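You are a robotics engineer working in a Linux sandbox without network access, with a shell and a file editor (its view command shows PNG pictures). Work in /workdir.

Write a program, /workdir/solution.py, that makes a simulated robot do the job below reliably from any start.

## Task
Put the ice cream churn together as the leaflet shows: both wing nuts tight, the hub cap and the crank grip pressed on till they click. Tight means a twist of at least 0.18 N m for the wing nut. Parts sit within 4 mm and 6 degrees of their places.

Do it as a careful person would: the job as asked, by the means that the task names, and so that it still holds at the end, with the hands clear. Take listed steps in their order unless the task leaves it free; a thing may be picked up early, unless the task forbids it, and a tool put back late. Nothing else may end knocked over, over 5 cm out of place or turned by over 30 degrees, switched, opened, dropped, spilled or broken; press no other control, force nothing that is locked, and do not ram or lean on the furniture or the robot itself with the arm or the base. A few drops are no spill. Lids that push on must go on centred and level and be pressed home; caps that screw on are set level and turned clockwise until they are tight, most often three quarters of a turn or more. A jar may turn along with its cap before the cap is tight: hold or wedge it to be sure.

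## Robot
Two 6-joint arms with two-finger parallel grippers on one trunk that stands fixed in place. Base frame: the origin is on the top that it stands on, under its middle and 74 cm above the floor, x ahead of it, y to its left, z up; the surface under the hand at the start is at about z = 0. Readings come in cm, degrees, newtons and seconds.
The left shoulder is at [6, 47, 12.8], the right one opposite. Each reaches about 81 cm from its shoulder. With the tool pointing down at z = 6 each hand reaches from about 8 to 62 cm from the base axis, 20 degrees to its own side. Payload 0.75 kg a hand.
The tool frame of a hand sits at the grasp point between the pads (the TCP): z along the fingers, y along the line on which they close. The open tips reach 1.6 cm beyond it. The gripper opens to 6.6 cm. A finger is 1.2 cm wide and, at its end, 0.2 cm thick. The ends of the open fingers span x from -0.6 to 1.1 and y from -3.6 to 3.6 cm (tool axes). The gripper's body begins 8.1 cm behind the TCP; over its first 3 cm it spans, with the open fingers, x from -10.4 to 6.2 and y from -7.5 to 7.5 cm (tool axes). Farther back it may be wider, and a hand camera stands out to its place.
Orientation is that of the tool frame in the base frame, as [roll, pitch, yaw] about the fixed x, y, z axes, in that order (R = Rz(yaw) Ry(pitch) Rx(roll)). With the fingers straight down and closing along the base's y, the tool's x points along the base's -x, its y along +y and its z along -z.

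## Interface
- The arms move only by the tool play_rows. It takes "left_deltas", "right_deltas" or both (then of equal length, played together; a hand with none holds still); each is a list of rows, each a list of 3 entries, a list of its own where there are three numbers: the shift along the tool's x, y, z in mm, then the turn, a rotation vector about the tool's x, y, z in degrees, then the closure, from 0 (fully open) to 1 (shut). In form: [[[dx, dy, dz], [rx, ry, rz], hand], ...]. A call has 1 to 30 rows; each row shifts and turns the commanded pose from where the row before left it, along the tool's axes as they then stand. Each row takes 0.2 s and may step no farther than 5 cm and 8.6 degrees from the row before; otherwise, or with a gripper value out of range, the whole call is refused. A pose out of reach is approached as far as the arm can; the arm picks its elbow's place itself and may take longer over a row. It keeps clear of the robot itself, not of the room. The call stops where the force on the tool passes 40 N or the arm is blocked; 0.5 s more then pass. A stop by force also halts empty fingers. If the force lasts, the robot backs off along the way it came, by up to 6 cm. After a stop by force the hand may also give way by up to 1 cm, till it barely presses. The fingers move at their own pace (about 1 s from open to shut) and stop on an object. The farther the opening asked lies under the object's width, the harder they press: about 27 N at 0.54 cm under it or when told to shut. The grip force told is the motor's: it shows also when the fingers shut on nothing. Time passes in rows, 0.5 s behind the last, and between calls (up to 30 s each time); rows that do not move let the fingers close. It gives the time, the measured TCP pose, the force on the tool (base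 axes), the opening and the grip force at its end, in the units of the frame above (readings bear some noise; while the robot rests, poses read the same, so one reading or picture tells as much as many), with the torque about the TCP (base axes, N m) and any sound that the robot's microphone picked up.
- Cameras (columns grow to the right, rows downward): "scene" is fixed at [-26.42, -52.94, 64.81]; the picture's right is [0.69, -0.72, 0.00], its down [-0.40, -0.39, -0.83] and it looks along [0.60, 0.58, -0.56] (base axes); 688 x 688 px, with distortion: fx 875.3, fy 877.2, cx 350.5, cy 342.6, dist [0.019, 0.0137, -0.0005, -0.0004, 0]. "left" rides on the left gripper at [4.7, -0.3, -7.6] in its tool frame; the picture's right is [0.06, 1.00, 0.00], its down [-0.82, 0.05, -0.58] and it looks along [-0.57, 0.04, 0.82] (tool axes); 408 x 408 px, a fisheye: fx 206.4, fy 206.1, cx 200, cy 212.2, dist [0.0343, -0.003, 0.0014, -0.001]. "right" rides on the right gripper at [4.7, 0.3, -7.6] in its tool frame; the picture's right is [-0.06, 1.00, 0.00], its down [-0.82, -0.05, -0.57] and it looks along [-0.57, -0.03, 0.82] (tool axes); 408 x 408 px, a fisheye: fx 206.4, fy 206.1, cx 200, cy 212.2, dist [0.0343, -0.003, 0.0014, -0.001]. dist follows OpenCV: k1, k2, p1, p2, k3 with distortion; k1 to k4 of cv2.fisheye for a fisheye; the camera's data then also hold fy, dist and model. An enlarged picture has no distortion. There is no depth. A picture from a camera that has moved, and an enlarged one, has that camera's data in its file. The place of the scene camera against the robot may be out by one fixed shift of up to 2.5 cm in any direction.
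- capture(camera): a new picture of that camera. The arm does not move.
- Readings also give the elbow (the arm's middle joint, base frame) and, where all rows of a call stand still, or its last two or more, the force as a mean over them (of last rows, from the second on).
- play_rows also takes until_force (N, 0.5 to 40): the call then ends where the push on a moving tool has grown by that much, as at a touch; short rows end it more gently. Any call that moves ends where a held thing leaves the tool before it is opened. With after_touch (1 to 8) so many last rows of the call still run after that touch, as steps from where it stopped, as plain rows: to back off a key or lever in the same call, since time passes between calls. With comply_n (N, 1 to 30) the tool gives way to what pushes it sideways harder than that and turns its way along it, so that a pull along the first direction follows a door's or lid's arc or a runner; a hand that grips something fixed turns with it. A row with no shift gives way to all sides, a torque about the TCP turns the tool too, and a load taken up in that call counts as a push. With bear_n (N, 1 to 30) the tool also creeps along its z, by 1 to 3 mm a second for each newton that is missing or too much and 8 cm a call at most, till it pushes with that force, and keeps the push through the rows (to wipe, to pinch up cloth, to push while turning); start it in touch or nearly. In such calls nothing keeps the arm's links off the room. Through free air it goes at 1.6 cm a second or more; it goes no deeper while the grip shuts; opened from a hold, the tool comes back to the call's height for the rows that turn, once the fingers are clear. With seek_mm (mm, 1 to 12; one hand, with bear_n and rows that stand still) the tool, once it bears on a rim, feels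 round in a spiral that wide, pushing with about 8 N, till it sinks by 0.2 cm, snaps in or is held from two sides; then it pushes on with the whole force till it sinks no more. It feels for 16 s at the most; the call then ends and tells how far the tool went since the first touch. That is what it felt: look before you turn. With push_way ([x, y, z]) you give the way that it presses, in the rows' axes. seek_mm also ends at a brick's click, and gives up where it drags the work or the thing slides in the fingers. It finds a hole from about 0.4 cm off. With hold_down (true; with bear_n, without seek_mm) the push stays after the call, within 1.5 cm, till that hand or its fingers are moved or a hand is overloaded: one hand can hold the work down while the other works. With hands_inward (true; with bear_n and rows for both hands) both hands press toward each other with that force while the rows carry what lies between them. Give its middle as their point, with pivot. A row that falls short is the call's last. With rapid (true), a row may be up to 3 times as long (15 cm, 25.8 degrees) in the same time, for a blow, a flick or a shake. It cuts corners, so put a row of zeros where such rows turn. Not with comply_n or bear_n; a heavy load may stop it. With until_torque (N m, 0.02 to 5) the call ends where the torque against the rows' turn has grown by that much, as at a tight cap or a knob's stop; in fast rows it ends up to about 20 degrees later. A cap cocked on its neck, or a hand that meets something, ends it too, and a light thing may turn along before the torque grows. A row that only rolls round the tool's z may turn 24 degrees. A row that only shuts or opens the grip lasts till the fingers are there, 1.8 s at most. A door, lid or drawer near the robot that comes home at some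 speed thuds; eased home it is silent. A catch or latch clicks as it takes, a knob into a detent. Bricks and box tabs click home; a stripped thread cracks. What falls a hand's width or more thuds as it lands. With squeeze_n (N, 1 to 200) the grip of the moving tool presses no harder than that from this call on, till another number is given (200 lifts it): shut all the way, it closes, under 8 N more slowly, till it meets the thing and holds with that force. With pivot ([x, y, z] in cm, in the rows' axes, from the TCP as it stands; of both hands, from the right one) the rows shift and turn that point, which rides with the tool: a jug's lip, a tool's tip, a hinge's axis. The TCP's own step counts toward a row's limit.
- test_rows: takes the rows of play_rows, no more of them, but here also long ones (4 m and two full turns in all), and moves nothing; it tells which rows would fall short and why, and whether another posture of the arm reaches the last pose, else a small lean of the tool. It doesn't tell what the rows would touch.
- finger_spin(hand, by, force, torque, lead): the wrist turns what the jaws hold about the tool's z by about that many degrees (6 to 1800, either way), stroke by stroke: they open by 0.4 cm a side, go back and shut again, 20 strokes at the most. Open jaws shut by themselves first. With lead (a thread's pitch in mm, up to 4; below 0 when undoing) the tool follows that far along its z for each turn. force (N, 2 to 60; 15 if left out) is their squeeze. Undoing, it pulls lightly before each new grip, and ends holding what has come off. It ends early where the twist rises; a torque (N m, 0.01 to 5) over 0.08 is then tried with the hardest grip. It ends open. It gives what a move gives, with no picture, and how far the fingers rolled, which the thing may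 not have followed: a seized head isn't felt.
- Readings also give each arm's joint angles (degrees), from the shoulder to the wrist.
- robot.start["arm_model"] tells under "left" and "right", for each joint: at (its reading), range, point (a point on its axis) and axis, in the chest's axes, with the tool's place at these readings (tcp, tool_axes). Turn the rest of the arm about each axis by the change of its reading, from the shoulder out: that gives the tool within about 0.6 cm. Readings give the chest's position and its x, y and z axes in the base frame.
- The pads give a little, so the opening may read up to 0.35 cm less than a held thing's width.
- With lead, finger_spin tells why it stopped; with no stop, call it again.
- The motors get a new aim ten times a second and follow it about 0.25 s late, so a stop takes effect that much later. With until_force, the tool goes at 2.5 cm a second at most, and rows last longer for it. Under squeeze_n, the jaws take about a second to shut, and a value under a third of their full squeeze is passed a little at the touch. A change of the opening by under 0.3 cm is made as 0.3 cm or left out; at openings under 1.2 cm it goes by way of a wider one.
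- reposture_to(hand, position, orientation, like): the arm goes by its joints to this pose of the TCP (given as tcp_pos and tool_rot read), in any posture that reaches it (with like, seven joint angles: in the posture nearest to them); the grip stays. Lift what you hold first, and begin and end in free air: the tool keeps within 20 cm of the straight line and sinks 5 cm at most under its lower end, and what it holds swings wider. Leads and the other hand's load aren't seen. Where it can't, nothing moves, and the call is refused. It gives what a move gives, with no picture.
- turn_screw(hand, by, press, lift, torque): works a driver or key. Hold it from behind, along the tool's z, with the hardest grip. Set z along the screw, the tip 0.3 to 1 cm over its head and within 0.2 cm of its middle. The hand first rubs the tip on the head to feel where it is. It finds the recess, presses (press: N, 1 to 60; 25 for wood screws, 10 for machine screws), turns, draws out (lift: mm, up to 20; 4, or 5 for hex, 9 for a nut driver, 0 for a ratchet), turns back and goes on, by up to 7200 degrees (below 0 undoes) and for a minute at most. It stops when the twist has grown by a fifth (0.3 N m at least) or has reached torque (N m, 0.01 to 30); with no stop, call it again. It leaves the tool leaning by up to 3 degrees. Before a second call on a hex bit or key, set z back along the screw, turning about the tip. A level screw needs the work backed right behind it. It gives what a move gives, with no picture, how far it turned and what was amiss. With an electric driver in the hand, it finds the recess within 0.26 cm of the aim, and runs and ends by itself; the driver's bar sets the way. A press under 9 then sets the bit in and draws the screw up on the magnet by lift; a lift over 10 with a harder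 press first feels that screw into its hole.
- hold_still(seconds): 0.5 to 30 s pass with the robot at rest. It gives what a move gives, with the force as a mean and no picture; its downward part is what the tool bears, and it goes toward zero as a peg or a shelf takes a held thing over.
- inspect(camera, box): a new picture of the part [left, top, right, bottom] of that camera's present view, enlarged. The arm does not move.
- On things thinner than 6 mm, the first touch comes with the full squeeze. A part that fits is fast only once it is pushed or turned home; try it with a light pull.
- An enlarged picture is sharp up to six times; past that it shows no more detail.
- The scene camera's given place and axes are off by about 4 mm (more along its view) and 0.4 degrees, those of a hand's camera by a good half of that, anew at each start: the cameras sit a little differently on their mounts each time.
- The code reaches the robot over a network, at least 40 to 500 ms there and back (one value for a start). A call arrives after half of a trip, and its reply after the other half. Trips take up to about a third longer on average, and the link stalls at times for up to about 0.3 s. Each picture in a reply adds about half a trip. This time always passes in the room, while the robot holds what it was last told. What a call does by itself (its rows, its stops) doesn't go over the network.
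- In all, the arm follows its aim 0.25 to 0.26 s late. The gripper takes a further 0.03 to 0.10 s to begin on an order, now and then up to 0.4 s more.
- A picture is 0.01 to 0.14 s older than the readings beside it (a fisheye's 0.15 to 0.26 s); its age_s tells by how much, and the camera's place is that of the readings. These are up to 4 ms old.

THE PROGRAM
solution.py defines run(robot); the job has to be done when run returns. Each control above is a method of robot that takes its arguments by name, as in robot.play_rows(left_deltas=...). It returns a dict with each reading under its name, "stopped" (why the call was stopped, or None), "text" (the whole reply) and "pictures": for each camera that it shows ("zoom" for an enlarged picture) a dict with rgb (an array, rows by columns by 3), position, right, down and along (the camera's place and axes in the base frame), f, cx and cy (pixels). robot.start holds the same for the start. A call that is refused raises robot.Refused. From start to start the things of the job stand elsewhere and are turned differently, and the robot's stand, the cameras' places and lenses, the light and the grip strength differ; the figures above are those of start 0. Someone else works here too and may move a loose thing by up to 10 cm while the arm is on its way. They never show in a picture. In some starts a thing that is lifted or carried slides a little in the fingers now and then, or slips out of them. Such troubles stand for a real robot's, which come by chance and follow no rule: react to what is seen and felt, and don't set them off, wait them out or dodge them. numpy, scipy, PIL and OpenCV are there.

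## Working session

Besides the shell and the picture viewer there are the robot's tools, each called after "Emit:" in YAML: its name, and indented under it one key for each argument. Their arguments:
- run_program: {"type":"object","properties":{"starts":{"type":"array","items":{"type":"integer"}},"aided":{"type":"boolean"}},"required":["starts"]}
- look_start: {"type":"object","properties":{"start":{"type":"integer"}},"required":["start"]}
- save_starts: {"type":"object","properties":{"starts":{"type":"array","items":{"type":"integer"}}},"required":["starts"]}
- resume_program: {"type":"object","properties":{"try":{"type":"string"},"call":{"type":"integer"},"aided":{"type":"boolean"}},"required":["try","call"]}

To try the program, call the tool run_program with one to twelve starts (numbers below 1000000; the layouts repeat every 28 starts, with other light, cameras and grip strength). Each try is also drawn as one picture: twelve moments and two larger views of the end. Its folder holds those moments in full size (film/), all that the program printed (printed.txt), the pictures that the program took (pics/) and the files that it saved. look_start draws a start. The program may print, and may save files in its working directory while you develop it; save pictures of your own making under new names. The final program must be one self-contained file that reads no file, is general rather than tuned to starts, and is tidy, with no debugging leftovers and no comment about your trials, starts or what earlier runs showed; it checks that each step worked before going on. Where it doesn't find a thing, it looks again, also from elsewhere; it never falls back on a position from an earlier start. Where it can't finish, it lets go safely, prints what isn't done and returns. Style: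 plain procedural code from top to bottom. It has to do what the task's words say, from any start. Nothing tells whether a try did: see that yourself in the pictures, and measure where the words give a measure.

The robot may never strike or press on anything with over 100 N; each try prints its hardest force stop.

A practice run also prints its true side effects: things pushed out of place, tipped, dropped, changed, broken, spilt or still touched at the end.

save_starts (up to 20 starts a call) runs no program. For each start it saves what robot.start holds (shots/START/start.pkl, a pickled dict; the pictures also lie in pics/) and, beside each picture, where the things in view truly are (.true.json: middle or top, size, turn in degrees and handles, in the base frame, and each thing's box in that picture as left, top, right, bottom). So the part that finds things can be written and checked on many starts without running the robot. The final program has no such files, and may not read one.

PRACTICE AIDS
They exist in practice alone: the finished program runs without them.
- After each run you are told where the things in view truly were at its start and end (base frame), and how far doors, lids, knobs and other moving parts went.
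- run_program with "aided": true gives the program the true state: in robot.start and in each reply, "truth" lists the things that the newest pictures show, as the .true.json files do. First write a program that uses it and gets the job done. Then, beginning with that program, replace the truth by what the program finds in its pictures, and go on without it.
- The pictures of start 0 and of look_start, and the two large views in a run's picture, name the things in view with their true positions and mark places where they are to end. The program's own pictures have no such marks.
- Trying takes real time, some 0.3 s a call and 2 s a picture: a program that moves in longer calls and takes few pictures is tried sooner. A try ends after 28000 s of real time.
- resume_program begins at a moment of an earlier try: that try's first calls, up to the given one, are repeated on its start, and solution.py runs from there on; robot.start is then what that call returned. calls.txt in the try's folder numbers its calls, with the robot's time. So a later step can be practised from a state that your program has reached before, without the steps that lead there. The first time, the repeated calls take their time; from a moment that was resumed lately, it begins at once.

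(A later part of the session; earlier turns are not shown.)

Emit:
run_program:
  starts: [180,153,154,155,156,157,158,159,160,161]

```text
start 180: the program ran to its end; ended at 2035 s after 1347 calls; force stops 0; side effects: none; picture: runs/057_start180/film.png
truly, at the start (base frame, cm): churn tub middle [18.1, -0.9, 8.8], turned -16.0 degrees; freezer can middle [44.1, 10.3, 5.8], turned -179.0 degrees; dasher middle [14.7, 28.7, 9.0], turned -5.0 degrees; can lid middle [31.4, 21.1, 1.2], turned -120.0 degrees; churn bridge middle [35.1, -25.4, 0.6], turned -106.0 degrees; brass bush middle [34.3, 12.6, 1.1], turned 160.0 degrees; churn crank middle [25.5, -25.8, 1.4], turned -52.0 degrees; wing nut middle [14.0, -25.0, 0.8], turned 114.0 degrees; wing nut middle [17.0, -39.9, 0.8], turned 20.0 degrees; hub cap middle [41.1, -9.8, 0.9], turned 173.0 degrees; crank grip middle [43.3, -4.8, 1.2], turned -147.0 degrees; pump collar middle [37.8, -54.0, 1.7], turned -90.0 degrees; dasher block middle [41.8, 24.5, 1.2], turned -90.0 degrees; square pump jar middle [39.8, -63.0, 5.3], turned -84.0 degrees; ice cream churn leaflet middle [60.7, 0.8, 13.3], turned -90.0 degrees; dosing cup middle [28.3, -61.0, 2.6], turned -90.0 degrees
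truly, at the end (base frame, cm): churn tub middle [18.1, -0.9, 8.8], turned -16.0 degrees; freezer can middle [18.0, -0.8, 7.6], turned 164.0 degrees; dasher middle [18.1, -0.8, 11.2], turned -17.0 degrees; can lid middle [18.1, -0.8, 13.9], turned -148.0 degrees; churn bridge middle [18.1, -0.8, 16.2], turned -16.0 degrees; brass bush middle [18.2, -0.8, 16.8], turned -164.0 degrees; churn crank middle [20.5, -1.5, 19.1], turned -17.0 degrees; wing nut middle [10.3, 1.4, 17.8], turned -78.0 degrees; wing nut middle [26.0, -3.2, 17.8], turned 135.0 degrees; hub cap middle [18.2, -0.8, 20.2], turned -175.0 degrees; crank grip middle [23.1, -2.3, 20.5], turned -179.0 degrees; dosing cup middle [28.3, -61.0, 2.6], turned -90.0 degrees; pump stand middle [32.3, -80.0, 1.5], turned -90.0 degrees; square pump jar middle [39.8, -63.0, 5.3], turned -84.0 degrees; pump collar middle [37.8, -54.0, 1.7], turned -90.0 degrees; pump barrel middle [39.8, -94.0, 6.1], turned -90.0 degrees
Setback with the first nut: the first nut is not as it was.
Setback with the first nut: stopped in row 20 (right hand): the held thing left the tool; the commanded pose is now the measured one.
Setback with the first nut: the first nut is not as it was.
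The churn is together.

start 153: the program ran to its end; ended at 1798 s after 1224 calls; force stops 0; side effects: none; picture: runs/057_start153/film.png
truly, at the start (base frame, cm): churn tub middle [34.5, -0.7, 8.8], turned 174.0 degrees; freezer can middle [24.4, 39.9, 5.8], turned 51.0 degrees; dasher middle [22.7, 16.7, 9.0], turned -146.0 degrees; can lid middle [31.5, 16.5, 1.2], turned -108.0 degrees; churn bridge middle [29.1, -42.5, 0.6], turned 162.0 degrees; brass bush middle [28.2, 26.8, 1.1], turned -10.0 degrees; churn crank middle [41.3, -20.2, 1.4], turned 124.0 degrees; wing nut middle [36.2, -11.8, 0.8], turned 171.0 degrees; wing nut middle [19.6, -3.9, 0.8], turned -144.0 degrees; hub cap middle [17.0, -12.5, 0.9], turned 99.0 degrees; crank grip middle [12.0, -26.1, 1.2], turned -151.0 degrees; dasher block middle [41.8, 24.5, 1.2], turned -90.0 degrees; pump collar middle [37.8, -54.0, 1.7], turned -90.0 degrees; square pump jar middle [39.8, -63.0, 5.3], turned -84.0 degrees; dosing cup middle [28.3, -61.0, 2.6], turned -90.0 degrees
truly, at the end (base frame, cm): churn tub middle [34.7, -0.7, 8.8], turned 173.0 degrees; freezer can middle [34.8, -0.7, 7.6], turned 16.0 degrees; can lid middle [34.7, -0.7, 13.9], turned -153.0 degrees; churn bridge middle [34.7, -0.7, 16.2], turned -7.0 degrees; brass bush middle [34.7, -0.7, 16.8], turned -101.0 degrees; churn crank middle [32.3, -0.5, 19.1], turned 175.0 degrees; wing nut middle [42.8, -1.7, 17.8], turned 133.0 degrees; wing nut middle [26.5, 0.3, 17.8], turned -169.0 degrees; hub cap middle [34.7, -0.7, 20.1], turned 119.0 degrees; crank grip middle [29.6, -0.3, 20.5], turned 113.0 degrees; dosing cup middle [28.3, -61.0, 2.6], turned -90.0 degrees; pump stand middle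 [32.3, -80.0, 1.5], turned -90.0 degrees; square pump jar middle [39.8, -63.0, 5.3], turned -84.0 degrees; pump collar middle [37.8, -54.0, 1.7], turned -90.0 degrees; pump barrel middle [39.8, -94.0, 6.1], turned -90.0 degrees
Setback with the bush: the bush cannot be set down as it is held.
Setback with the first nut: the first nut is not as it was.
Setback with the grip: the grip is not as it was.
The churn is together.

start 154: the program ran to its end; ended at 1695 s after 1118 calls; force stops 0; side effects: none; picture: runs/057_start154/film.png
truly, at the start (base frame, cm): churn tub middle [17.8, -5.9, 8.8], turned -153.0 degrees; freezer can middle [31.2, 16.9, 5.8], turned -148.0 degrees; dasher middle [29.7, 32.7, 9.0], turned 44.0 degrees; can lid middle [34.8, -16.8, 1.2], turned 47.0 degrees; churn bridge middle [48.3, -4.6, 0.6], turned -91.0 degrees; brass bush middle [17.3, 7.7, 1.1], turned -112.0 degrees; churn crank middle [30.4, -35.1, 1.4], turned 51.0 degrees; wing nut middle [43.1, -26.8, 0.8], turned 95.0 degrees; wing nut middle [38.6, -2.0, 0.8], turned 116.0 degrees; hub cap middle [23.5, -22.5, 0.9], turned -135.0 degrees; crank grip middle [60.7, -27.7, 1.2], turned -148.0 degrees; dasher block middle [41.8, 19.5, 1.2], turned -90.0 degrees; ice cream churn leaflet middle [62.0, -0.5, 13.3], turned -89.0 degrees
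truly, at the end (base frame, cm): churn tub middle [17.9, -5.9, 8.8], turned -152.0 degrees; freezer can middle [17.9, -6.0, 7.6], turned -178.0 degrees; dasher middle [17.9, -5.9, 11.2], turned 30.0 degrees; can lid middle [17.9, -5.9, 13.9], turned 74.0 degrees; churn bridge middle [17.9, -5.9, 16.2], turned -152.0 degrees; brass bush middle [17.9, -5.9, 16.8], turned -75.0 degrees; churn crank middle [20.0, -4.6, 19.2], turned 31.0 degrees; wing nut middle [10.7, -9.8, 17.8], turned 103.0 degrees; wing nut middle [25.1, -2.0, 17.8], turned 149.0 degrees; hub cap middle [17.9, -5.9, 20.1], turned -112.0 degrees; crank grip middle [22.3, -3.2, 20.6], turned -135.0 degrees; dosing cup middle [28.3, -66.0, 2.6], turned -90.0 degrees; pump stand middle [32.3, -85.0, 1.5], turned -90.0 degrees; square pump jar middle [39.8, -68.0, 5.3], turned -84.0 degrees; pump collar middle [37.8, -59.0, 1.7], turned -90.0 degrees; pump barrel middle [39.8, -99.0, 6.1], turned -90.0 degrees
Setback with the crank: the crank is not as it was.
The churn is together.

start 155: the program ran to its end; ended at 11318 s after 6361 calls; force stops 0; side effects: none; picture: runs/057_start155/film.png
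truly, at the start (base frame, cm): churn tub middle [27.0, 3.3, 8.8], turned -90.0 degrees; freezer can middle [11.2, 9.8, 5.8], turned 7.0 degrees; dasher middle [45.5, 35.4, 9.0], turned -167.0 degrees; can lid middle [21.0, 34.8, 1.2], turned 106.0 degrees; churn bridge middle [30.1, -39.3, 0.6], turned 162.0 degrees; brass bush middle [42.5, 9.2, 1.1], turned 167.0 degrees; churn crank middle [11.4, -15.1, 1.4], turned -74.0 degrees; wing nut middle [37.1, 8.0, 0.8], turned 62.0 degrees; wing nut middle [31.9, -17.7, 0.8], turned 17.0 degrees; hub cap middle [40.6, -1.1, 0.9], turned 48.0 degrees; crank grip middle [23.3, -14.2, 1.2], turned -118.0 degrees; dasher block middle [36.8, 24.5, 1.2], turned -90.0 degrees; ice cream churn leaflet middle [57.7, 0.0, 13.3], turned -90.0 degrees; pump collar middle [32.8, -54.0, 1.7], turned -90.0 degrees
truly, at the end (base frame, cm): churn tub middle [27.0, 3.3, 8.8], turned -90.0 degrees; freezer can middle [27.1, 3.3, 7.6], turned 39.0 degrees; dasher middle [27.1, 3.3, 11.2], turned -179.0 degrees; can lid middle [27.1, 3.2, 14.0], turned 51.0 degrees; churn bridge middle [27.1, 3.3, 16.2], turned -90.0 degrees; brass bush middle [27.0, 3.3, 16.8], turned 157.0 degrees; churn crank middle [11.4, -15.1, 1.4], turned -74.0 degrees; wing nut middle [34.7, 17.5, 3.4], turned -157.0 degrees; wing nut middle [31.9, -17.7, 0.8], turned 17.0 degrees; hub cap middle [40.6, -1.1, 0.9], turned 48.0 degrees; crank grip middle [23.3, -14.2, 1.2], turned -118.0 degrees; dosing cup middle [23.3, -61.0, 2.6], turned -90.0 degrees; pump stand middle [27.3, -80.0, 1.5], turned -90.0 degrees; square pump jar middle [34.8, -63.0, 5.3], turned -84.0 degrees; pump collar middle [32.8, -54.0, 1.7], turned -90.0 degrees; pump barrel middle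 [34.8, -94.0, 6.1], turned -90.0 degrees
Setback with the bridge: stopped in row 7 (right hand): the held thing left the tool; the commanded pose is now the measured one.
Setback with the first nut: stopped in row 14 (left hand): the held thing left the tool; the commanded pose is now the measured one.
Setback with the first nut: the first nut is nowhere to be seen.
Setback with the first nut: the first nut is nowhere to be seen.
Setback with the first nut: the first nut is nowhere to be seen.
Setback with the first nut: the first nut is nowhere to be seen.
Setback with the first nut: the first nut is nowhere to be seen.
Setback with the first nut: the first nut is nowhere to be seen.
Setback with the first nut: the first nut is nowhere to be seen.
Setback with the first nut: the first nut is nowhere to be seen.
Setback with the first nut: the first nut is nowhere to be seen.
Setback with the first nut: the first nut is nowhere to be seen.
Setback with the first nut: the first nut is nowhere to be seen.
Setback with the first nut: the first nut is nowhere to be seen.
Setback with the first nut: the first nut is nowhere to be seen.
Setback with the first nut: the first nut is nowhere to be seen.
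Not done: first nut, second nut, crank, cap, grip.

start 156: the program ran to its end; ended at 1593 s after 1072 calls; force stops 0; side effects: none; picture: runs/057_start156/film.png
truly, at the start (base frame, cm): churn tub middle [24.5, 6.7, 8.8], turned -1.0 degrees; freezer can middle [29.6, 20.7, 5.8], turned 97.0 degrees; dasher middle [38.3, 10.1, 9.0], turned -74.0 degrees; can lid middle [25.6, 31.8, 1.2], turned 107.0 degrees; churn bridge middle [44.0, -30.6, 0.6], turned -49.0 degrees; brass bush middle [45.3, 8.5, 1.1], turned 12.0 degrees; churn crank middle [32.8, -10.7, 1.4], turned -35.0 degrees; wing nut middle [24.8, -14.9, 0.8], turned -124.0 degrees; wing nut middle [49.5, 3.3, 0.8], turned 70.0 degrees; hub cap middle [19.4, -34.2, 0.9], turned -36.0 degrees; crank grip middle [46.2, -15.0, 1.2], turned 12.0 degrees; dasher block middle [41.8, 29.5, 1.2], turned -90.0 degrees; ice cream churn leaflet middle [62.7, 5.0, 13.3], turned -90.0 degrees; pump collar middle [37.8, -49.0, 1.7], turned -90.0 degrees
truly, at the end (base frame, cm): churn tub middle [24.5, 6.7, 8.8], turned -1.0 degrees; freezer can middle [24.5, 6.7, 7.6], turned 70.0 degrees; can lid middle [24.5, 6.7, 14.1], turned 74.0 degrees; churn bridge middle [24.5, 6.7, 16.2], turned 179.0 degrees; brass bush middle [24.5, 6.8, 16.8], turned 16.0 degrees; churn crank middle [22.1, 6.8, 19.1], turned 179.0 degrees; wing nut middle [16.3, 6.9, 17.8], turned 178.0 degrees; wing nut middle [32.7, 6.5, 17.8], turned -30.0 degrees; hub cap middle [24.4, 6.7, 20.1], turned 113.0 degrees; crank grip middle [19.3, 6.8, 20.5], turned -37.0 degrees; pump stand middle [32.3, -75.0, 1.5], turned -90.0 degrees; dosing cup middle [28.3, -56.0, 2.6], turned -90.0 degrees; square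 pump jar middle [39.8, -58.0, 5.3], turned -84.0 degrees; pump barrel middle [39.8, -89.0, 6.1], turned -90.0 degrees; pump collar middle [37.8, -49.0, 1.7], turned -90.0 degrees
Setback with the bush: the bush is not as it was.
Setback with the first nut: stopped in row 3 (left hand): the held thing left the tool; the commanded pose is now the measured one.
The churn is together.

start 157: the program ran to its end; ended at 1829 s after 1179 calls; force stops 0; side effects: none; picture: runs/057_start157/film.png
truly, at the start (base frame, cm): churn tub middle [25.6, -0.2, 8.8], turned -88.0 degrees; freezer can middle [17.7, 31.2, 5.8], turned 102.0 degrees; dasher middle [27.3, 24.3, 9.0], turned -156.0 degrees; can lid middle [39.5, 9.4, 1.2], turned 119.0 degrees; churn bridge middle [30.6, -23.0, 0.6], turned 64.0 degrees; brass bush middle [12.4, 18.0, 1.1], turned 153.0 degrees; churn crank middle [40.0, 1.1, 1.4], turned -15.0 degrees; wing nut middle [22.9, 14.1, 0.8], turned 173.0 degrees; wing nut middle [10.4, -0.1, 0.8], turned -164.0 degrees; hub cap middle [7.2, -24.6, 0.9], turned -47.0 degrees; crank grip middle [36.7, -6.8, 1.2], turned -33.0 degrees; dasher block middle [36.8, 24.5, 1.2], turned -90.0 degrees; ice cream churn leaflet middle [56.9, 3.9, 13.3], turned -87.0 degrees
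truly, at the end (base frame, cm): churn tub middle [25.6, -0.1, 8.8], turned -90.0 degrees; freezer can middle [25.6, 0.0, 7.6], turned 89.0 degrees; can lid middle [25.7, 0.0, 13.9], turned 107.0 degrees; churn bridge middle [25.7, -0.1, 16.2], turned 90.0 degrees; brass bush middle [25.7, -0.1, 16.8], turned 167.0 degrees; churn crank middle [25.6, -2.5, 19.1], turned -89.0 degrees; wing nut middle [25.6, 8.1, 17.8], turned 13.0 degrees; wing nut middle [25.7, -8.3, 17.8], turned -44.0 degrees; hub cap middle [25.6, -0.1, 20.1], turned -63.0 degrees; crank grip middle [25.7, -5.2, 20.5], turned 87.0 degrees; dosing cup middle [23.3, -61.0, 2.6], turned -90.0 degrees; pump stand middle [27.3, -80.0, 1.5], turned -90.0 degrees; square pump jar middle [34.8, -63.0, 5.3], turned -84.0 degrees; pump collar middle [32.8, -54.0, 1.7], turned -90.0 degrees; pump barrel middle [34.8, -94.0, 6.1], turned -90.0 degrees
Setback with the bush: stopped in row 6 (left hand): the held thing left the tool; the commanded pose is now the measured one.
Setback with the first nut: stopped in row 1 (left hand): the held thing left the tool; the commanded pose is now the measured one.
Setback with the crank: the hand does not get to the crank.
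The churn is together.

start 158: the program ran to its end; ended at 1502 s after 948 calls; force stops 0; side effects: none; picture: runs/057_start158/film.png
truly, at the start (base frame, cm): churn tub middle [20.8, 3.2, 8.8], turned -169.0 degrees; freezer can middle [29.7, 42.8, 5.8], turned 148.0 degrees; dasher middle [38.5, 10.5, 9.0], turned 13.0 degrees; can lid middle [11.7, 27.6, 1.2], turned 3.0 degrees; churn bridge middle [44.0, -11.6, 0.6], turned 76.0 degrees; brass bush middle [20.2, 26.7, 1.1], turned 66.0 degrees; churn crank middle [50.6, -26.7, 1.4], turned 36.0 degrees; wing nut middle [20.2, -9.5, 0.8], turned 156.0 degrees; wing nut middle [23.2, -36.9, 0.8], turned 175.0 degrees; hub cap middle [28.6, -16.2, 0.9], turned 45.0 degrees; crank grip middle [13.0, -12.6, 1.2], turned 150.0 degrees; ice cream churn leaflet middle [61.0, 2.7, 13.3], turned -91.0 degrees; dasher block middle [41.8, 29.5, 1.2], turned -90.0 degrees; pump collar middle [37.8, -49.0, 1.7], turned -90.0 degrees
truly, at the end (base frame, cm): churn tub middle [20.8, 3.2, 8.8], turned -170.0 degrees; freezer can middle [20.7, 3.2, 7.6], turned 88.0 degrees; can lid middle [20.6, 3.1, 14.0], turned 1.0 degrees; churn bridge middle [20.7, 3.2, 16.2], turned 9.0 degrees; brass bush middle [20.6, 3.2, 16.8], turned 53.0 degrees; churn crank middle [23.0, 3.6, 19.2], turned 11.0 degrees; wing nut middle [28.8, 4.6, 17.8], turned -170.0 degrees; wing nut middle [12.7, 1.8, 17.8], turned 161.0 degrees; hub cap middle [20.6, 3.1, 20.1], turned 64.0 degrees; crank grip middle [25.6, 4.1, 20.5], turned -175.0 degrees; pump stand middle [32.3, -75.0, 1.5], turned -90.0 degrees; dosing cup middle [28.3, -56.0, 2.6], turned -90.0 degrees; pump barrel middle [39.8, -89.0, 6.1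], turned -90.0 degrees; square pump jar middle [39.8, -58.0, 5.3], turned -84.0 degrees; pump collar middle [37.8, -49.0, 1.7], turned -90.0 degrees
The churn is together.

start 159: the program ran to its end; ended at 10833 s after 6430 calls; force stops 0; side effects: none; picture: runs/057_start159/film.png
truly, at the start (base frame, cm): churn tub middle [31.3, 15.0, 8.8], turned -90.0 degrees; freezer can middle [44.8, 22.0, 5.8], turned 145.0 degrees; dasher middle [8.2, 25.4, 9.0], turned 43.0 degrees; can lid middle [26.3, 35.6, 1.2], turned -102.0 degrees; churn bridge middle [41.5, -15.6, 0.6], turned 176.0 degrees; brass bush middle [42.3, 9.3, 1.1], turned 53.0 degrees; churn crank middle [9.7, -6.7, 1.4], turned -66.0 degrees; wing nut middle [38.2, 2.2, 0.8], turned 88.0 degrees; wing nut middle [24.3, 1.4, 0.8], turned 59.0 degrees; hub cap middle [34.1, -5.4, 0.9], turned 70.0 degrees; crank grip middle [9.0, 4.3, 1.2], turned 19.0 degrees; dasher block middle [41.8, 39.5, 1.2], turned -90.0 degrees; ice cream churn leaflet middle [61.9, 11.7, 13.3], turned -91.0 degrees; pump collar middle [37.8, -39.0, 1.7], turned -90.0 degrees; dosing cup middle [28.3, -46.0, 2.6], turned -90.0 degrees
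truly, at the end (base frame, cm): churn tub middle [31.3, 15.0, 8.8], turned -90.0 degrees; freezer can middle [31.2, 15.0, 7.6], turned 125.0 degrees; dasher middle [31.1, 15.1, 11.2], turned 89.0 degrees; can lid middle [31.2, 15.1, 13.9], turned 157.0 degrees; churn bridge middle [31.3, 15.1, 16.2], turned -90.0 degrees; churn crank middle [9.7, -6.7, 1.4], turned -66.0 degrees; wing nut middle [24.3, 1.4, 0.8], turned 59.0 degrees; hub cap middle [34.1, -5.4, 0.9], turned 70.0 degrees; crank grip middle [9.0, 4.3, 1.2], turned 19.0 degrees; pump stand middle [32.3, -65.0, 1.5], turned -90.0 degrees; pump barrel middle [39.8, -79.0, 6.1], turned -90.0 degrees; dosing cup middle [28.3, -46.0, 2.6], turned -90.0 degrees; pump plunger middle [39.8, -88.5, 6.0], turned -90.0 degrees; drying block middle [39.8, -86.0, 1.7], turned -90.0 degrees; square pump jar middle [39.8, -48.0, 5.3], turned -84.0 degrees
Setback with the lid: the lid is not as it was.
Setback with the bridge: stopped in row 9 (right hand): the held thing left the tool; the commanded pose is now the measured one.
Setback with the bush: stopped in row 9 (left hand): the held thing left the tool; the commanded pose is now the measured one.
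Setback with the bush: the bush is nowhere to be seen.
Setback with the bush: the bush is nowhere to be seen.
Setback with the bush: the bush is nowhere to be seen.
Setback with the bush: the bush is nowhere to be seen.
Setback with the bush: the bush is nowhere to be seen.
Setback with the bush: the bush is nowhere to be seen.
Setback with the bush: the bush is nowhere to be seen.
Setback with the bush: the bush is nowhere to be seen.
Setback with the bush: the bush is nowhere to be seen.
Setback with the bush: the bush is not as it was.
Setback with the bush: the bush is nowhere to be seen.
Setback with the bush: the bush is nowhere to be seen.
Setback with the bush: the bush is nowhere to be seen.
Setback with the bush: the bush is nowhere to be seen.
Not done: bush, first nut, second nut, crank, cap, grip.

start 160: the program ran to its end; ended at 1587 s after 1001 calls; force stops 0; side effects: none; picture: runs/057_start160/film.png
truly, at the start (base frame, cm): churn tub middle [27.5, -4.4, 8.8], turned -9.0 degrees; freezer can middle [23.8, 36.4, 5.8], turned -112.0 degrees; dasher middle [24.3, 16.0, 9.0], turned 62.0 degrees; can lid middle [44.9, 4.1, 1.2], turned -27.0 degrees; churn bridge middle [36.8, -32.6, 0.6], turned 172.0 degrees; brass bush middle [32.8, 7.8, 1.1], turned -106.0 degrees; churn crank middle [19.6, -37.0, 1.4], turned 147.0 degrees; wing nut middle [37.6, -41.2, 0.8], turned -60.0 degrees; wing nut middle [25.1, -22.6, 0.8], turned -121.0 degrees; hub cap middle [29.8, -18.9, 0.9], turned 89.0 degrees; crank grip middle [10.1, -15.5, 1.2], turned -53.0 degrees; pump collar middle [37.8, -59.0, 1.7], turned -90.0 degrees; dosing cup middle [28.3, -66.0, 2.6], turned -90.0 degrees; square pump jar middle [39.8, -68.0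, 5.3], turned -84.0 degrees; dasher block middle [41.8, 19.5, 1.2], turned -90.0 degrees
truly, at the end (base frame, cm): churn tub middle [27.5, -4.6, 8.8], turned -11.0 degrees; freezer can middle [27.5, -4.6, 7.6], turned -137.0 degrees; can lid middle [27.4, -4.6, 14.1], turned -46.0 degrees; churn bridge middle [27.4, -4.5, 16.2], turned 169.0 degrees; brass bush middle [27.4, -4.6, 16.8], turned 28.0 degrees; churn crank middle [29.8, -5.1, 19.1], turned -11.0 degrees; wing nut middle [19.4, -3.0, 17.8], turned 91.0 degrees; wing nut middle [35.5, -6.2, 17.8], turned -176.0 degrees; hub cap middle [27.5, -4.6, 20.2], turned 111.0 degrees; crank grip middle [32.5, -5.6, 20.5], turned 146.0 degrees; dosing cup middle [28.3, -66.0, 2.6], turned -90.0 degrees; pump stand middle [32.3, -85.0, 1.5], turned -90.0 degrees; square pump jar middle [39.8, -68.0, 5.3], turned -84.0 degrees; pump collar middle [37.8, -59.0, 1.7], turned -90.0 degrees
Setback with the bush: stopped in row 6 (left hand): the held thing left the tool; the commanded pose is now the measured one.
Setback with the crank: stopped in row 7 (right hand): the held thing left the tool; the commanded pose is now the measured one.
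The churn is together.

start 161: the program ran to its end; ended at 4262 s after 2535 calls; force stops 0; side effects: none; picture: runs/057_start161/film.png
truly, at the start (base frame, cm): churn tub middle [31.1, 4.2, 8.8], turned -92.0 degrees; freezer can middle [16.2, 14.2, 5.8], turned -1.0 degrees; dasher middle [24.4, 33.0, 9.0], turned -13.0 degrees; can lid middle [18.3, 4.2, 1.2], turned 100.0 degrees; churn bridge middle [33.2, -27.5, 0.6], turned 171.0 degrees; brass bush middle [47.0, 31.4, 1.3], turned -91.0 degrees; churn crank middle [43.5, -6.4, 1.4], turned -94.0 degrees; wing nut middle [37.6, -20.4, 0.8], turned -132.0 degrees; wing nut middle [24.2, -34.4, 0.8], turned 167.0 degrees; hub cap middle [27.3, -11.2, 0.9], turned -54.0 degrees; crank grip middle [36.9, -13.2, 1.2], turned -64.0 degrees; ice cream churn leaflet middle [61.5, 6.6, 13.3], turned -91.0 degrees; dasher block middle [39.6, 32.8, 1.2], turned -86.0 degrees; pump collar middle [37.8, -49.0, 1.7], turned -90.0 degrees
truly, at the end (base frame, cm): churn tub middle [31.3, 4.2, 8.8], turned -92.0 degrees; freezer can middle [31.3, 4.3, 7.6], turned 4.0 degrees; dasher middle [31.3, 4.3, 11.2], turned 2.0 degrees; can lid middle [31.3, 4.3, 13.9], turned 98.0 degrees; churn bridge middle [31.4, 4.2, 16.2], turned -92.0 degrees; brass bush middle [31.3, 4.3, 17.9], turned 52.0 degrees; churn crank middle [13.6, 9.7, 1.4], turned -90.0 degrees; wing nut middle [31.0, -4.0, 17.8], turned -165.0 degrees; wing nut middle [31.6, 12.4, 17.8], turned 148.0 degrees; hub cap middle [27.3, -11.2, 0.9], turned -54.0 degrees; pump stand middle [32.3, -75.0, 1.5], turned -90.0 degrees; dosing cup middle [28.3, -56.0, 2.6], turned -90.0 degrees; square pump jar middle [39.8, -58.0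, 5.3], turned -84.0 degrees; pump barrel middle [39.8, -89.0, 6.1], turned -90.0 degrees; pump collar middle [37.8, -49.0, 1.7], turned -90.0 degrees
Setback with the dasher: stopped in row 5 (left hand): the held thing left the tool; the commanded pose is now the measured one.
Setback with the bush: stopped in row 6 (left hand): the held thing left the tool; the commanded pose is now the measured one.
Setback with the crank: the crank does not go in.
Setback with the crank: the crank does not go in.
Setback with the crank: the crank is not on its seat.
Setback with the crank: the crank does not go in.
Setback with the crank: the crank does not go in.
Setback with the crank: the crank does not go in.
Setback with the crank: the crank does not go in.
Setback with the crank: the crank does not go in.
Setback with the crank: the crank does not go in.
Setback with the crank: the crank does not go in.
Setback with the crank: the crank does not go in.
Setback with the crank: the crank does not go in.
Setback with the crank: stopped in row 5 (left hand): the held thing left the tool; the commanded pose is now the measured one.
Setback with the crank: the crank does not go in.
Setback with the crank: the crank does not go in.
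Not done: crank, cap, grip.
```

```bash
cd /workdir; for s in 155 159 161; do ls runs/057_start$s/pics | wc -l; done; ls runs/057_start159/film | tr '\n' ' '
```

```text
9274
9914
1976
00_0s.png 01_274s.png 02_914s.png 03_1933s.png 04_2883s.png 05_4022s.png 06_5662s.png 07_6682s.png 08_7896s.png 09_8724s.png 10_9482s.png 11_10833s.png 
```

View /workdir/runs/057_start159/film.png

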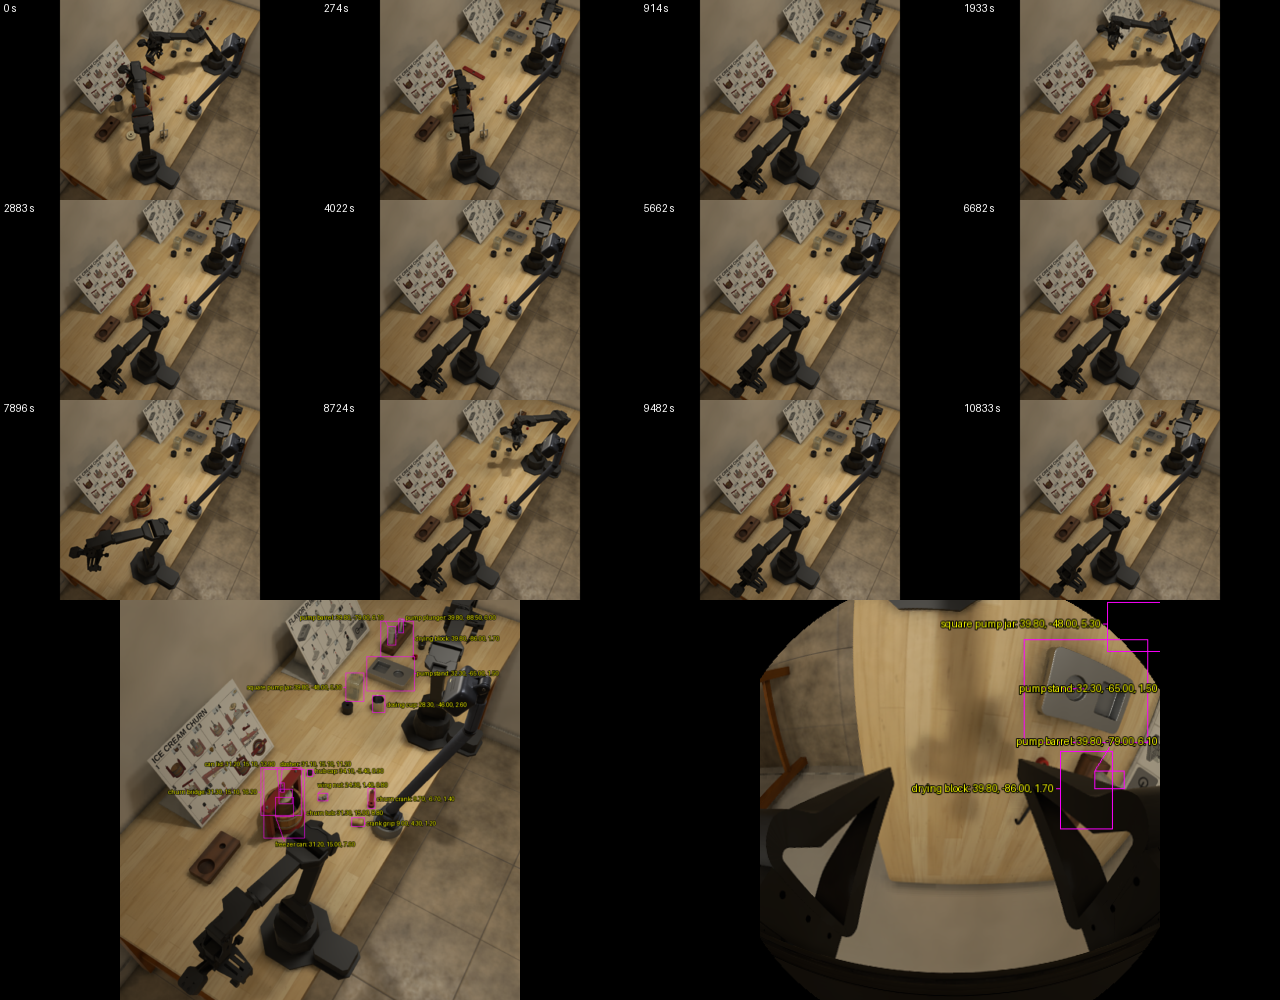

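View /workdir/runs/057_start161/film.png

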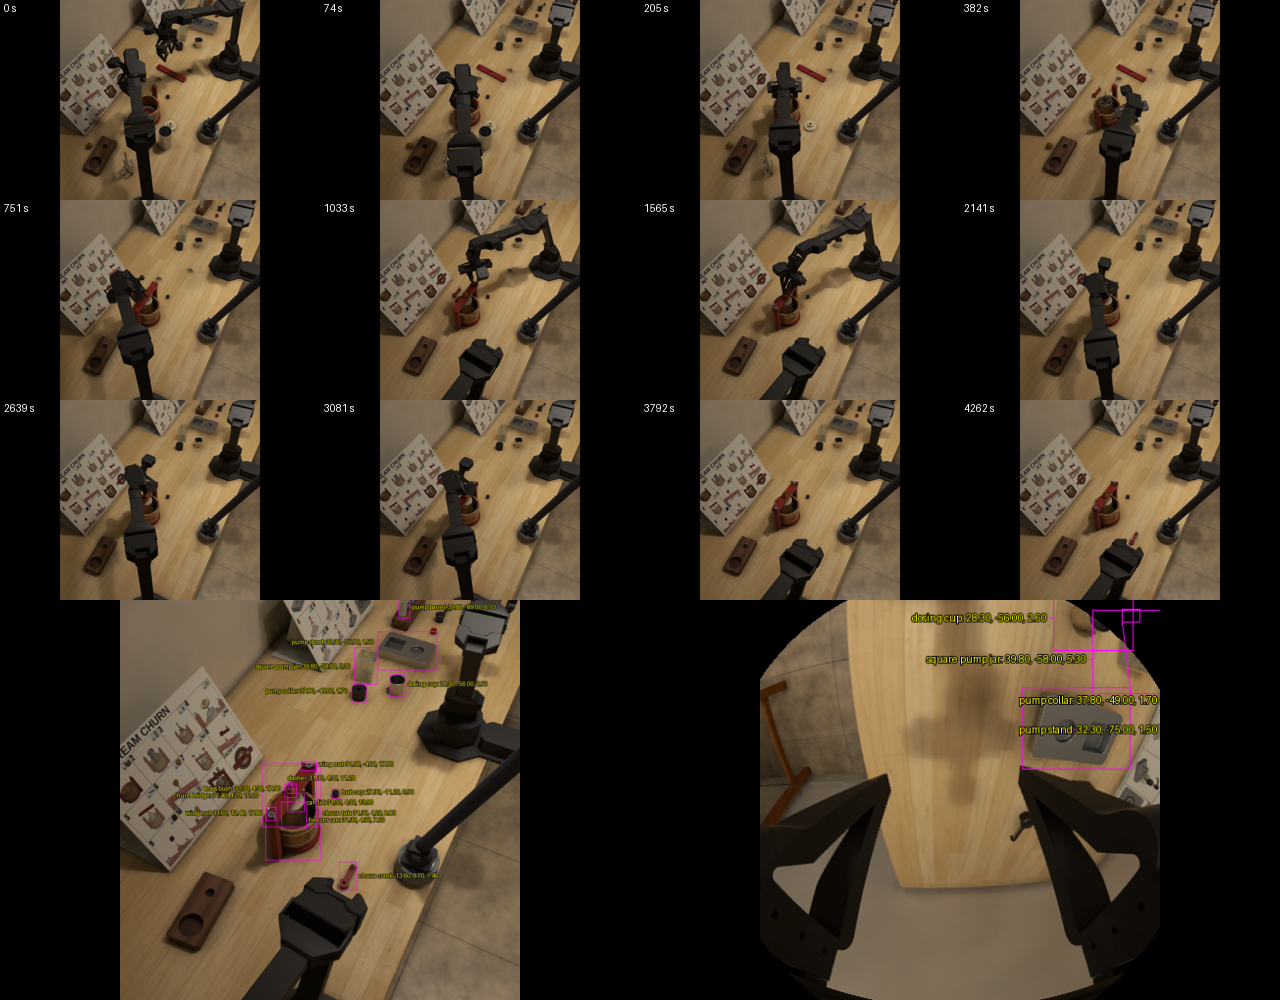

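```bash
cd /workdir && cat > dev/mm.py <<'E'
import sys,glob,os,cv2,numpy as np
run=glob.glob('/workdir/runs/'+sys.argv[1])[0]; lo,hi=int(sys.argv[2]),int(sys.argv[3]); pat=sys.argv[4] if len(sys.argv)>4 else ''; size=int(sys.argv[5]) if len(sys.argv)>5 else 260
fs=[f for f in sorted(glob.glob(run+'/pics/*.png'),key=lambda f:int(os.path.basename(f).split('_')[0])) if lo<=int(os.path.basename(f).split('_')[0])<=hi and any(p in f for p in pat.split(','))]
cols=1600//size; fs=fs[:cols*(1300//size)]; T=[]
for f in fs:
    im=cv2.resize((255*(cv2.imread(f)/255.)**0.7).astype(np.uint8),(size,size),interpolation=cv2.INTER_AREA); cv2.putText(im,os.path.basename(f)[:-4],(3,14),0,0.5,(0,255,255),1); T.append(im)
while len(T)%cols: T.append(T[0]*0)
cv2.imwrite('/workdir/pics/'+(sys.argv[6] if len(sys.argv)>6 else 'a')+'.png',np.vstack([np.hstack(T[i:i+cols]) for i in range(0,len(T),cols)]))
E
awk 'NR>1 && $2-p>9 && $2<1100 {printf "%s:%s(%d) ", $1,$4,$2-p} {p=$2}' runs/057_start159/calls.txt; echo; awk 'NR>1 && $2-p>9 && $2<1100 {printf "%s:%s(%d) ", $1,$4,$2-p} {p=$2}' runs/057_start161/calls.txt; python dev/mm.py 057_start159 400 560 left.png,right.png 260 a; python dev/mm.py 057_start161 400 620 left.png,right.png 260 b
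```

```text
320:play_rows(9) 448:play_rows(32) 678:inspect(9) 679:play_rows(10) 705:play_rows(12) 
323:play_rows(29) 
```

View /workdir/pics/a.png

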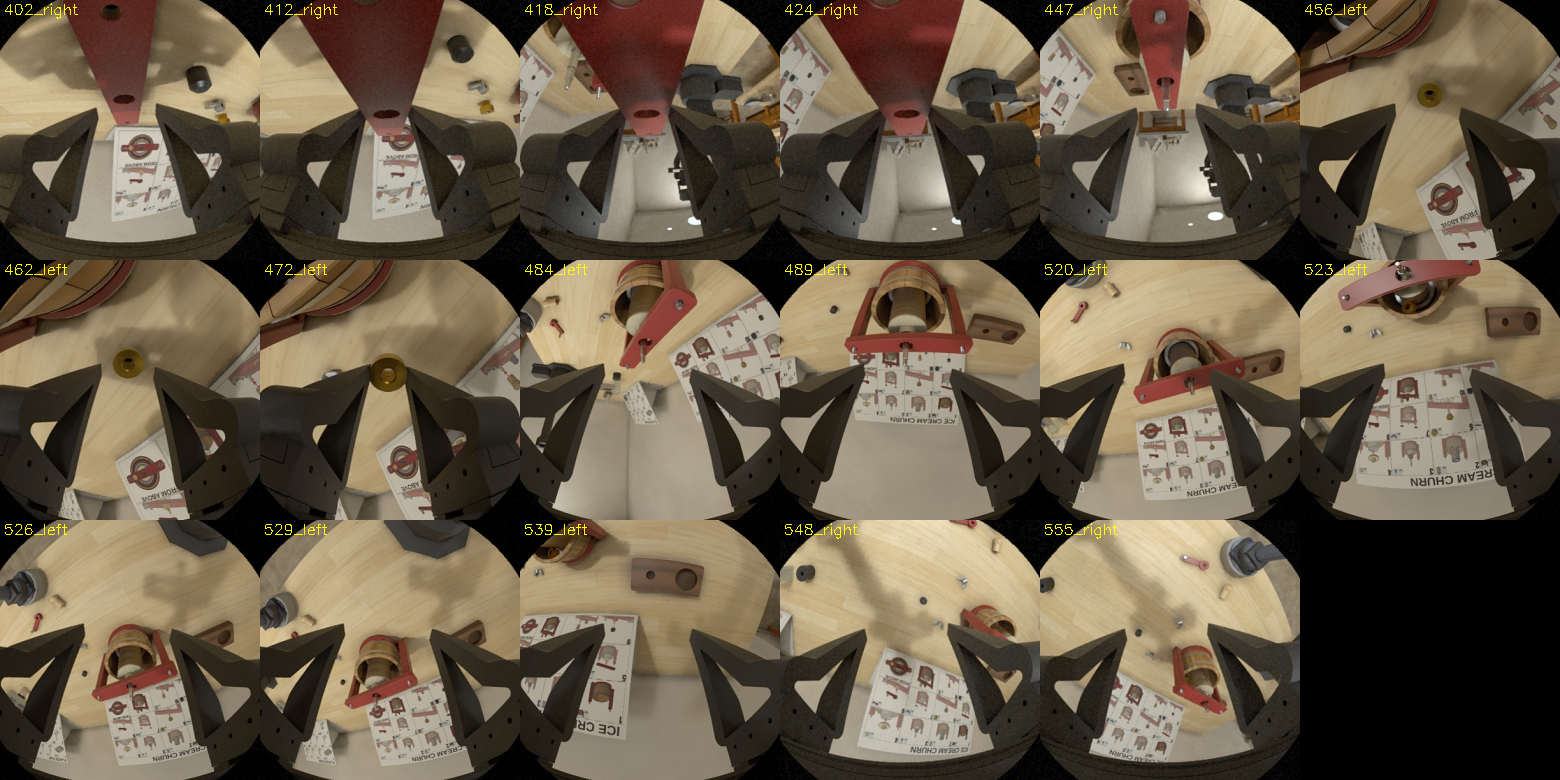

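View /workdir/pics/b.png

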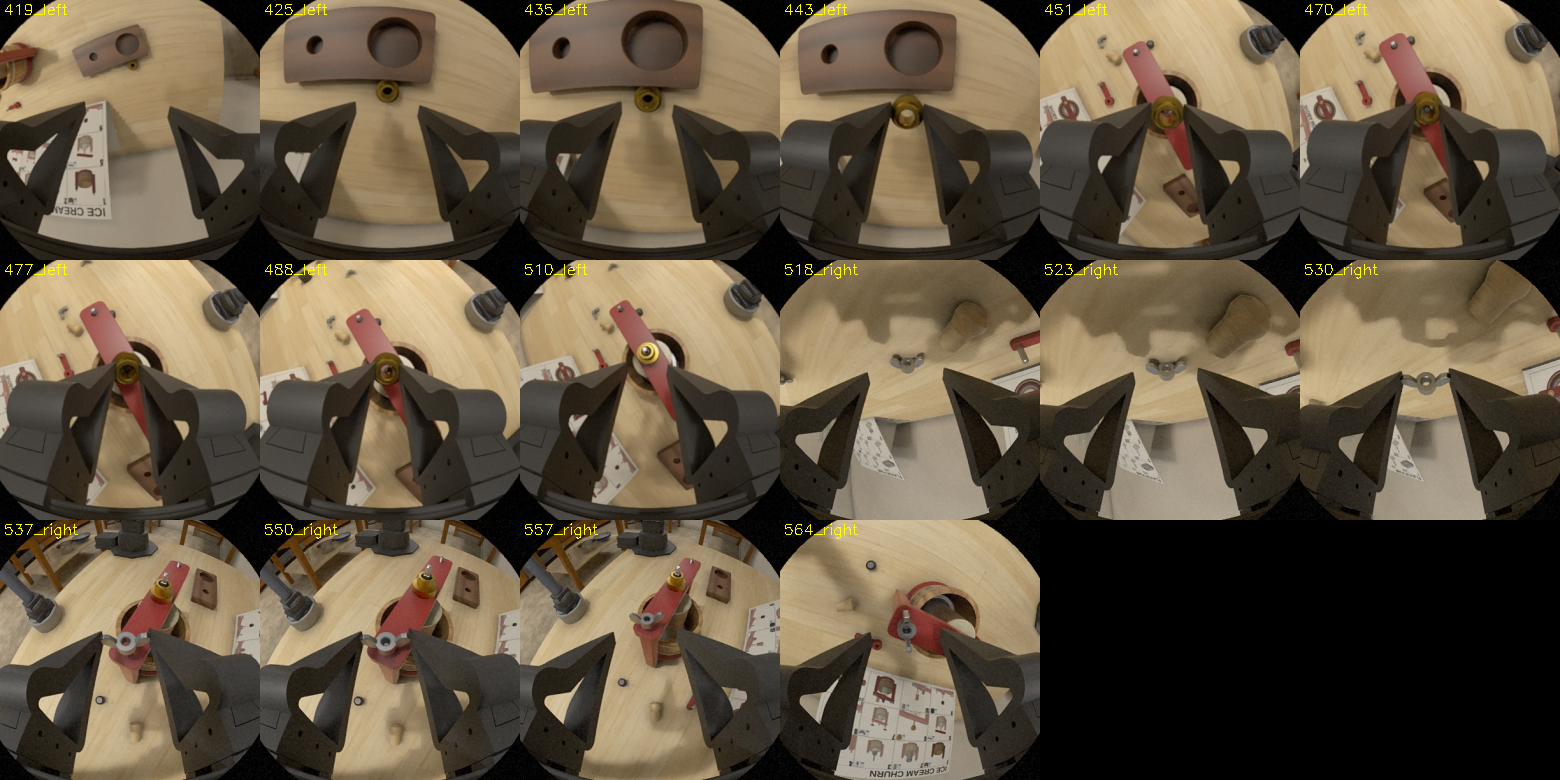

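```bash
cd /workdir && python dev/mm.py 057_start161 420 514 zoom 260 a; grep -n "def check_ends" -A22 parts/h_skills.py; grep -h "ends " runs/04[78]*/log.txt runs/05[024]*/log.txt | wc -l
```

```text
32:def check_ends(robot, hand, name):
33-    """The two ends of some round parts look much alike. Makes sure that the part does not lie end for end."""
34-    middle, T, scores = MESHES[name]['middle'], place_of(name), [(0, 0)]
35-    flip = shift(middle) @ rx(180) @ shift(-middle)
36-    for camera in (hand, 'scene'):
37-        for end in (0, 2):
38-            picture = shoot(robot, camera, apply(T, middle * end), 3.5)
39-            if picture is not None:
40-                scores.append([refined(picture, name, U, 0)[0] for U in (T, T @ flip)])
41-                say('  ends', camera, end, scores[-1]); debug_picture(picture, name, T)
42-    as_believed, flipped = np.transpose(scores)
43-    if flipped.sum() > as_believed.sum() + 0.06 and flipped.max() > MATCH:
44-        relabel(name, flip)
45-        raise Setback('the %s lies the other way round' % name)
46-
47-
48-def lose(robot, hand, name):
49-    """A part is not where it was thought to be; if it has fallen, it may lean. It is looked for close by, or else forgotten."""
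50-    middle = middle_of(name)
51-    slack = ((1, 1, 0.4), 8) if name in last_places else ((1, 1, 0.05), (0.3, 0.3, 8))
52-    if not catch_up(shoot(robot, hand), name, [np.eye(4)], *slack, inv(place_of(name)) @ shift(middle)):
53-        forget(name)
54-        if kind(name) not in LARGE and middle[2] < 5:
120
```

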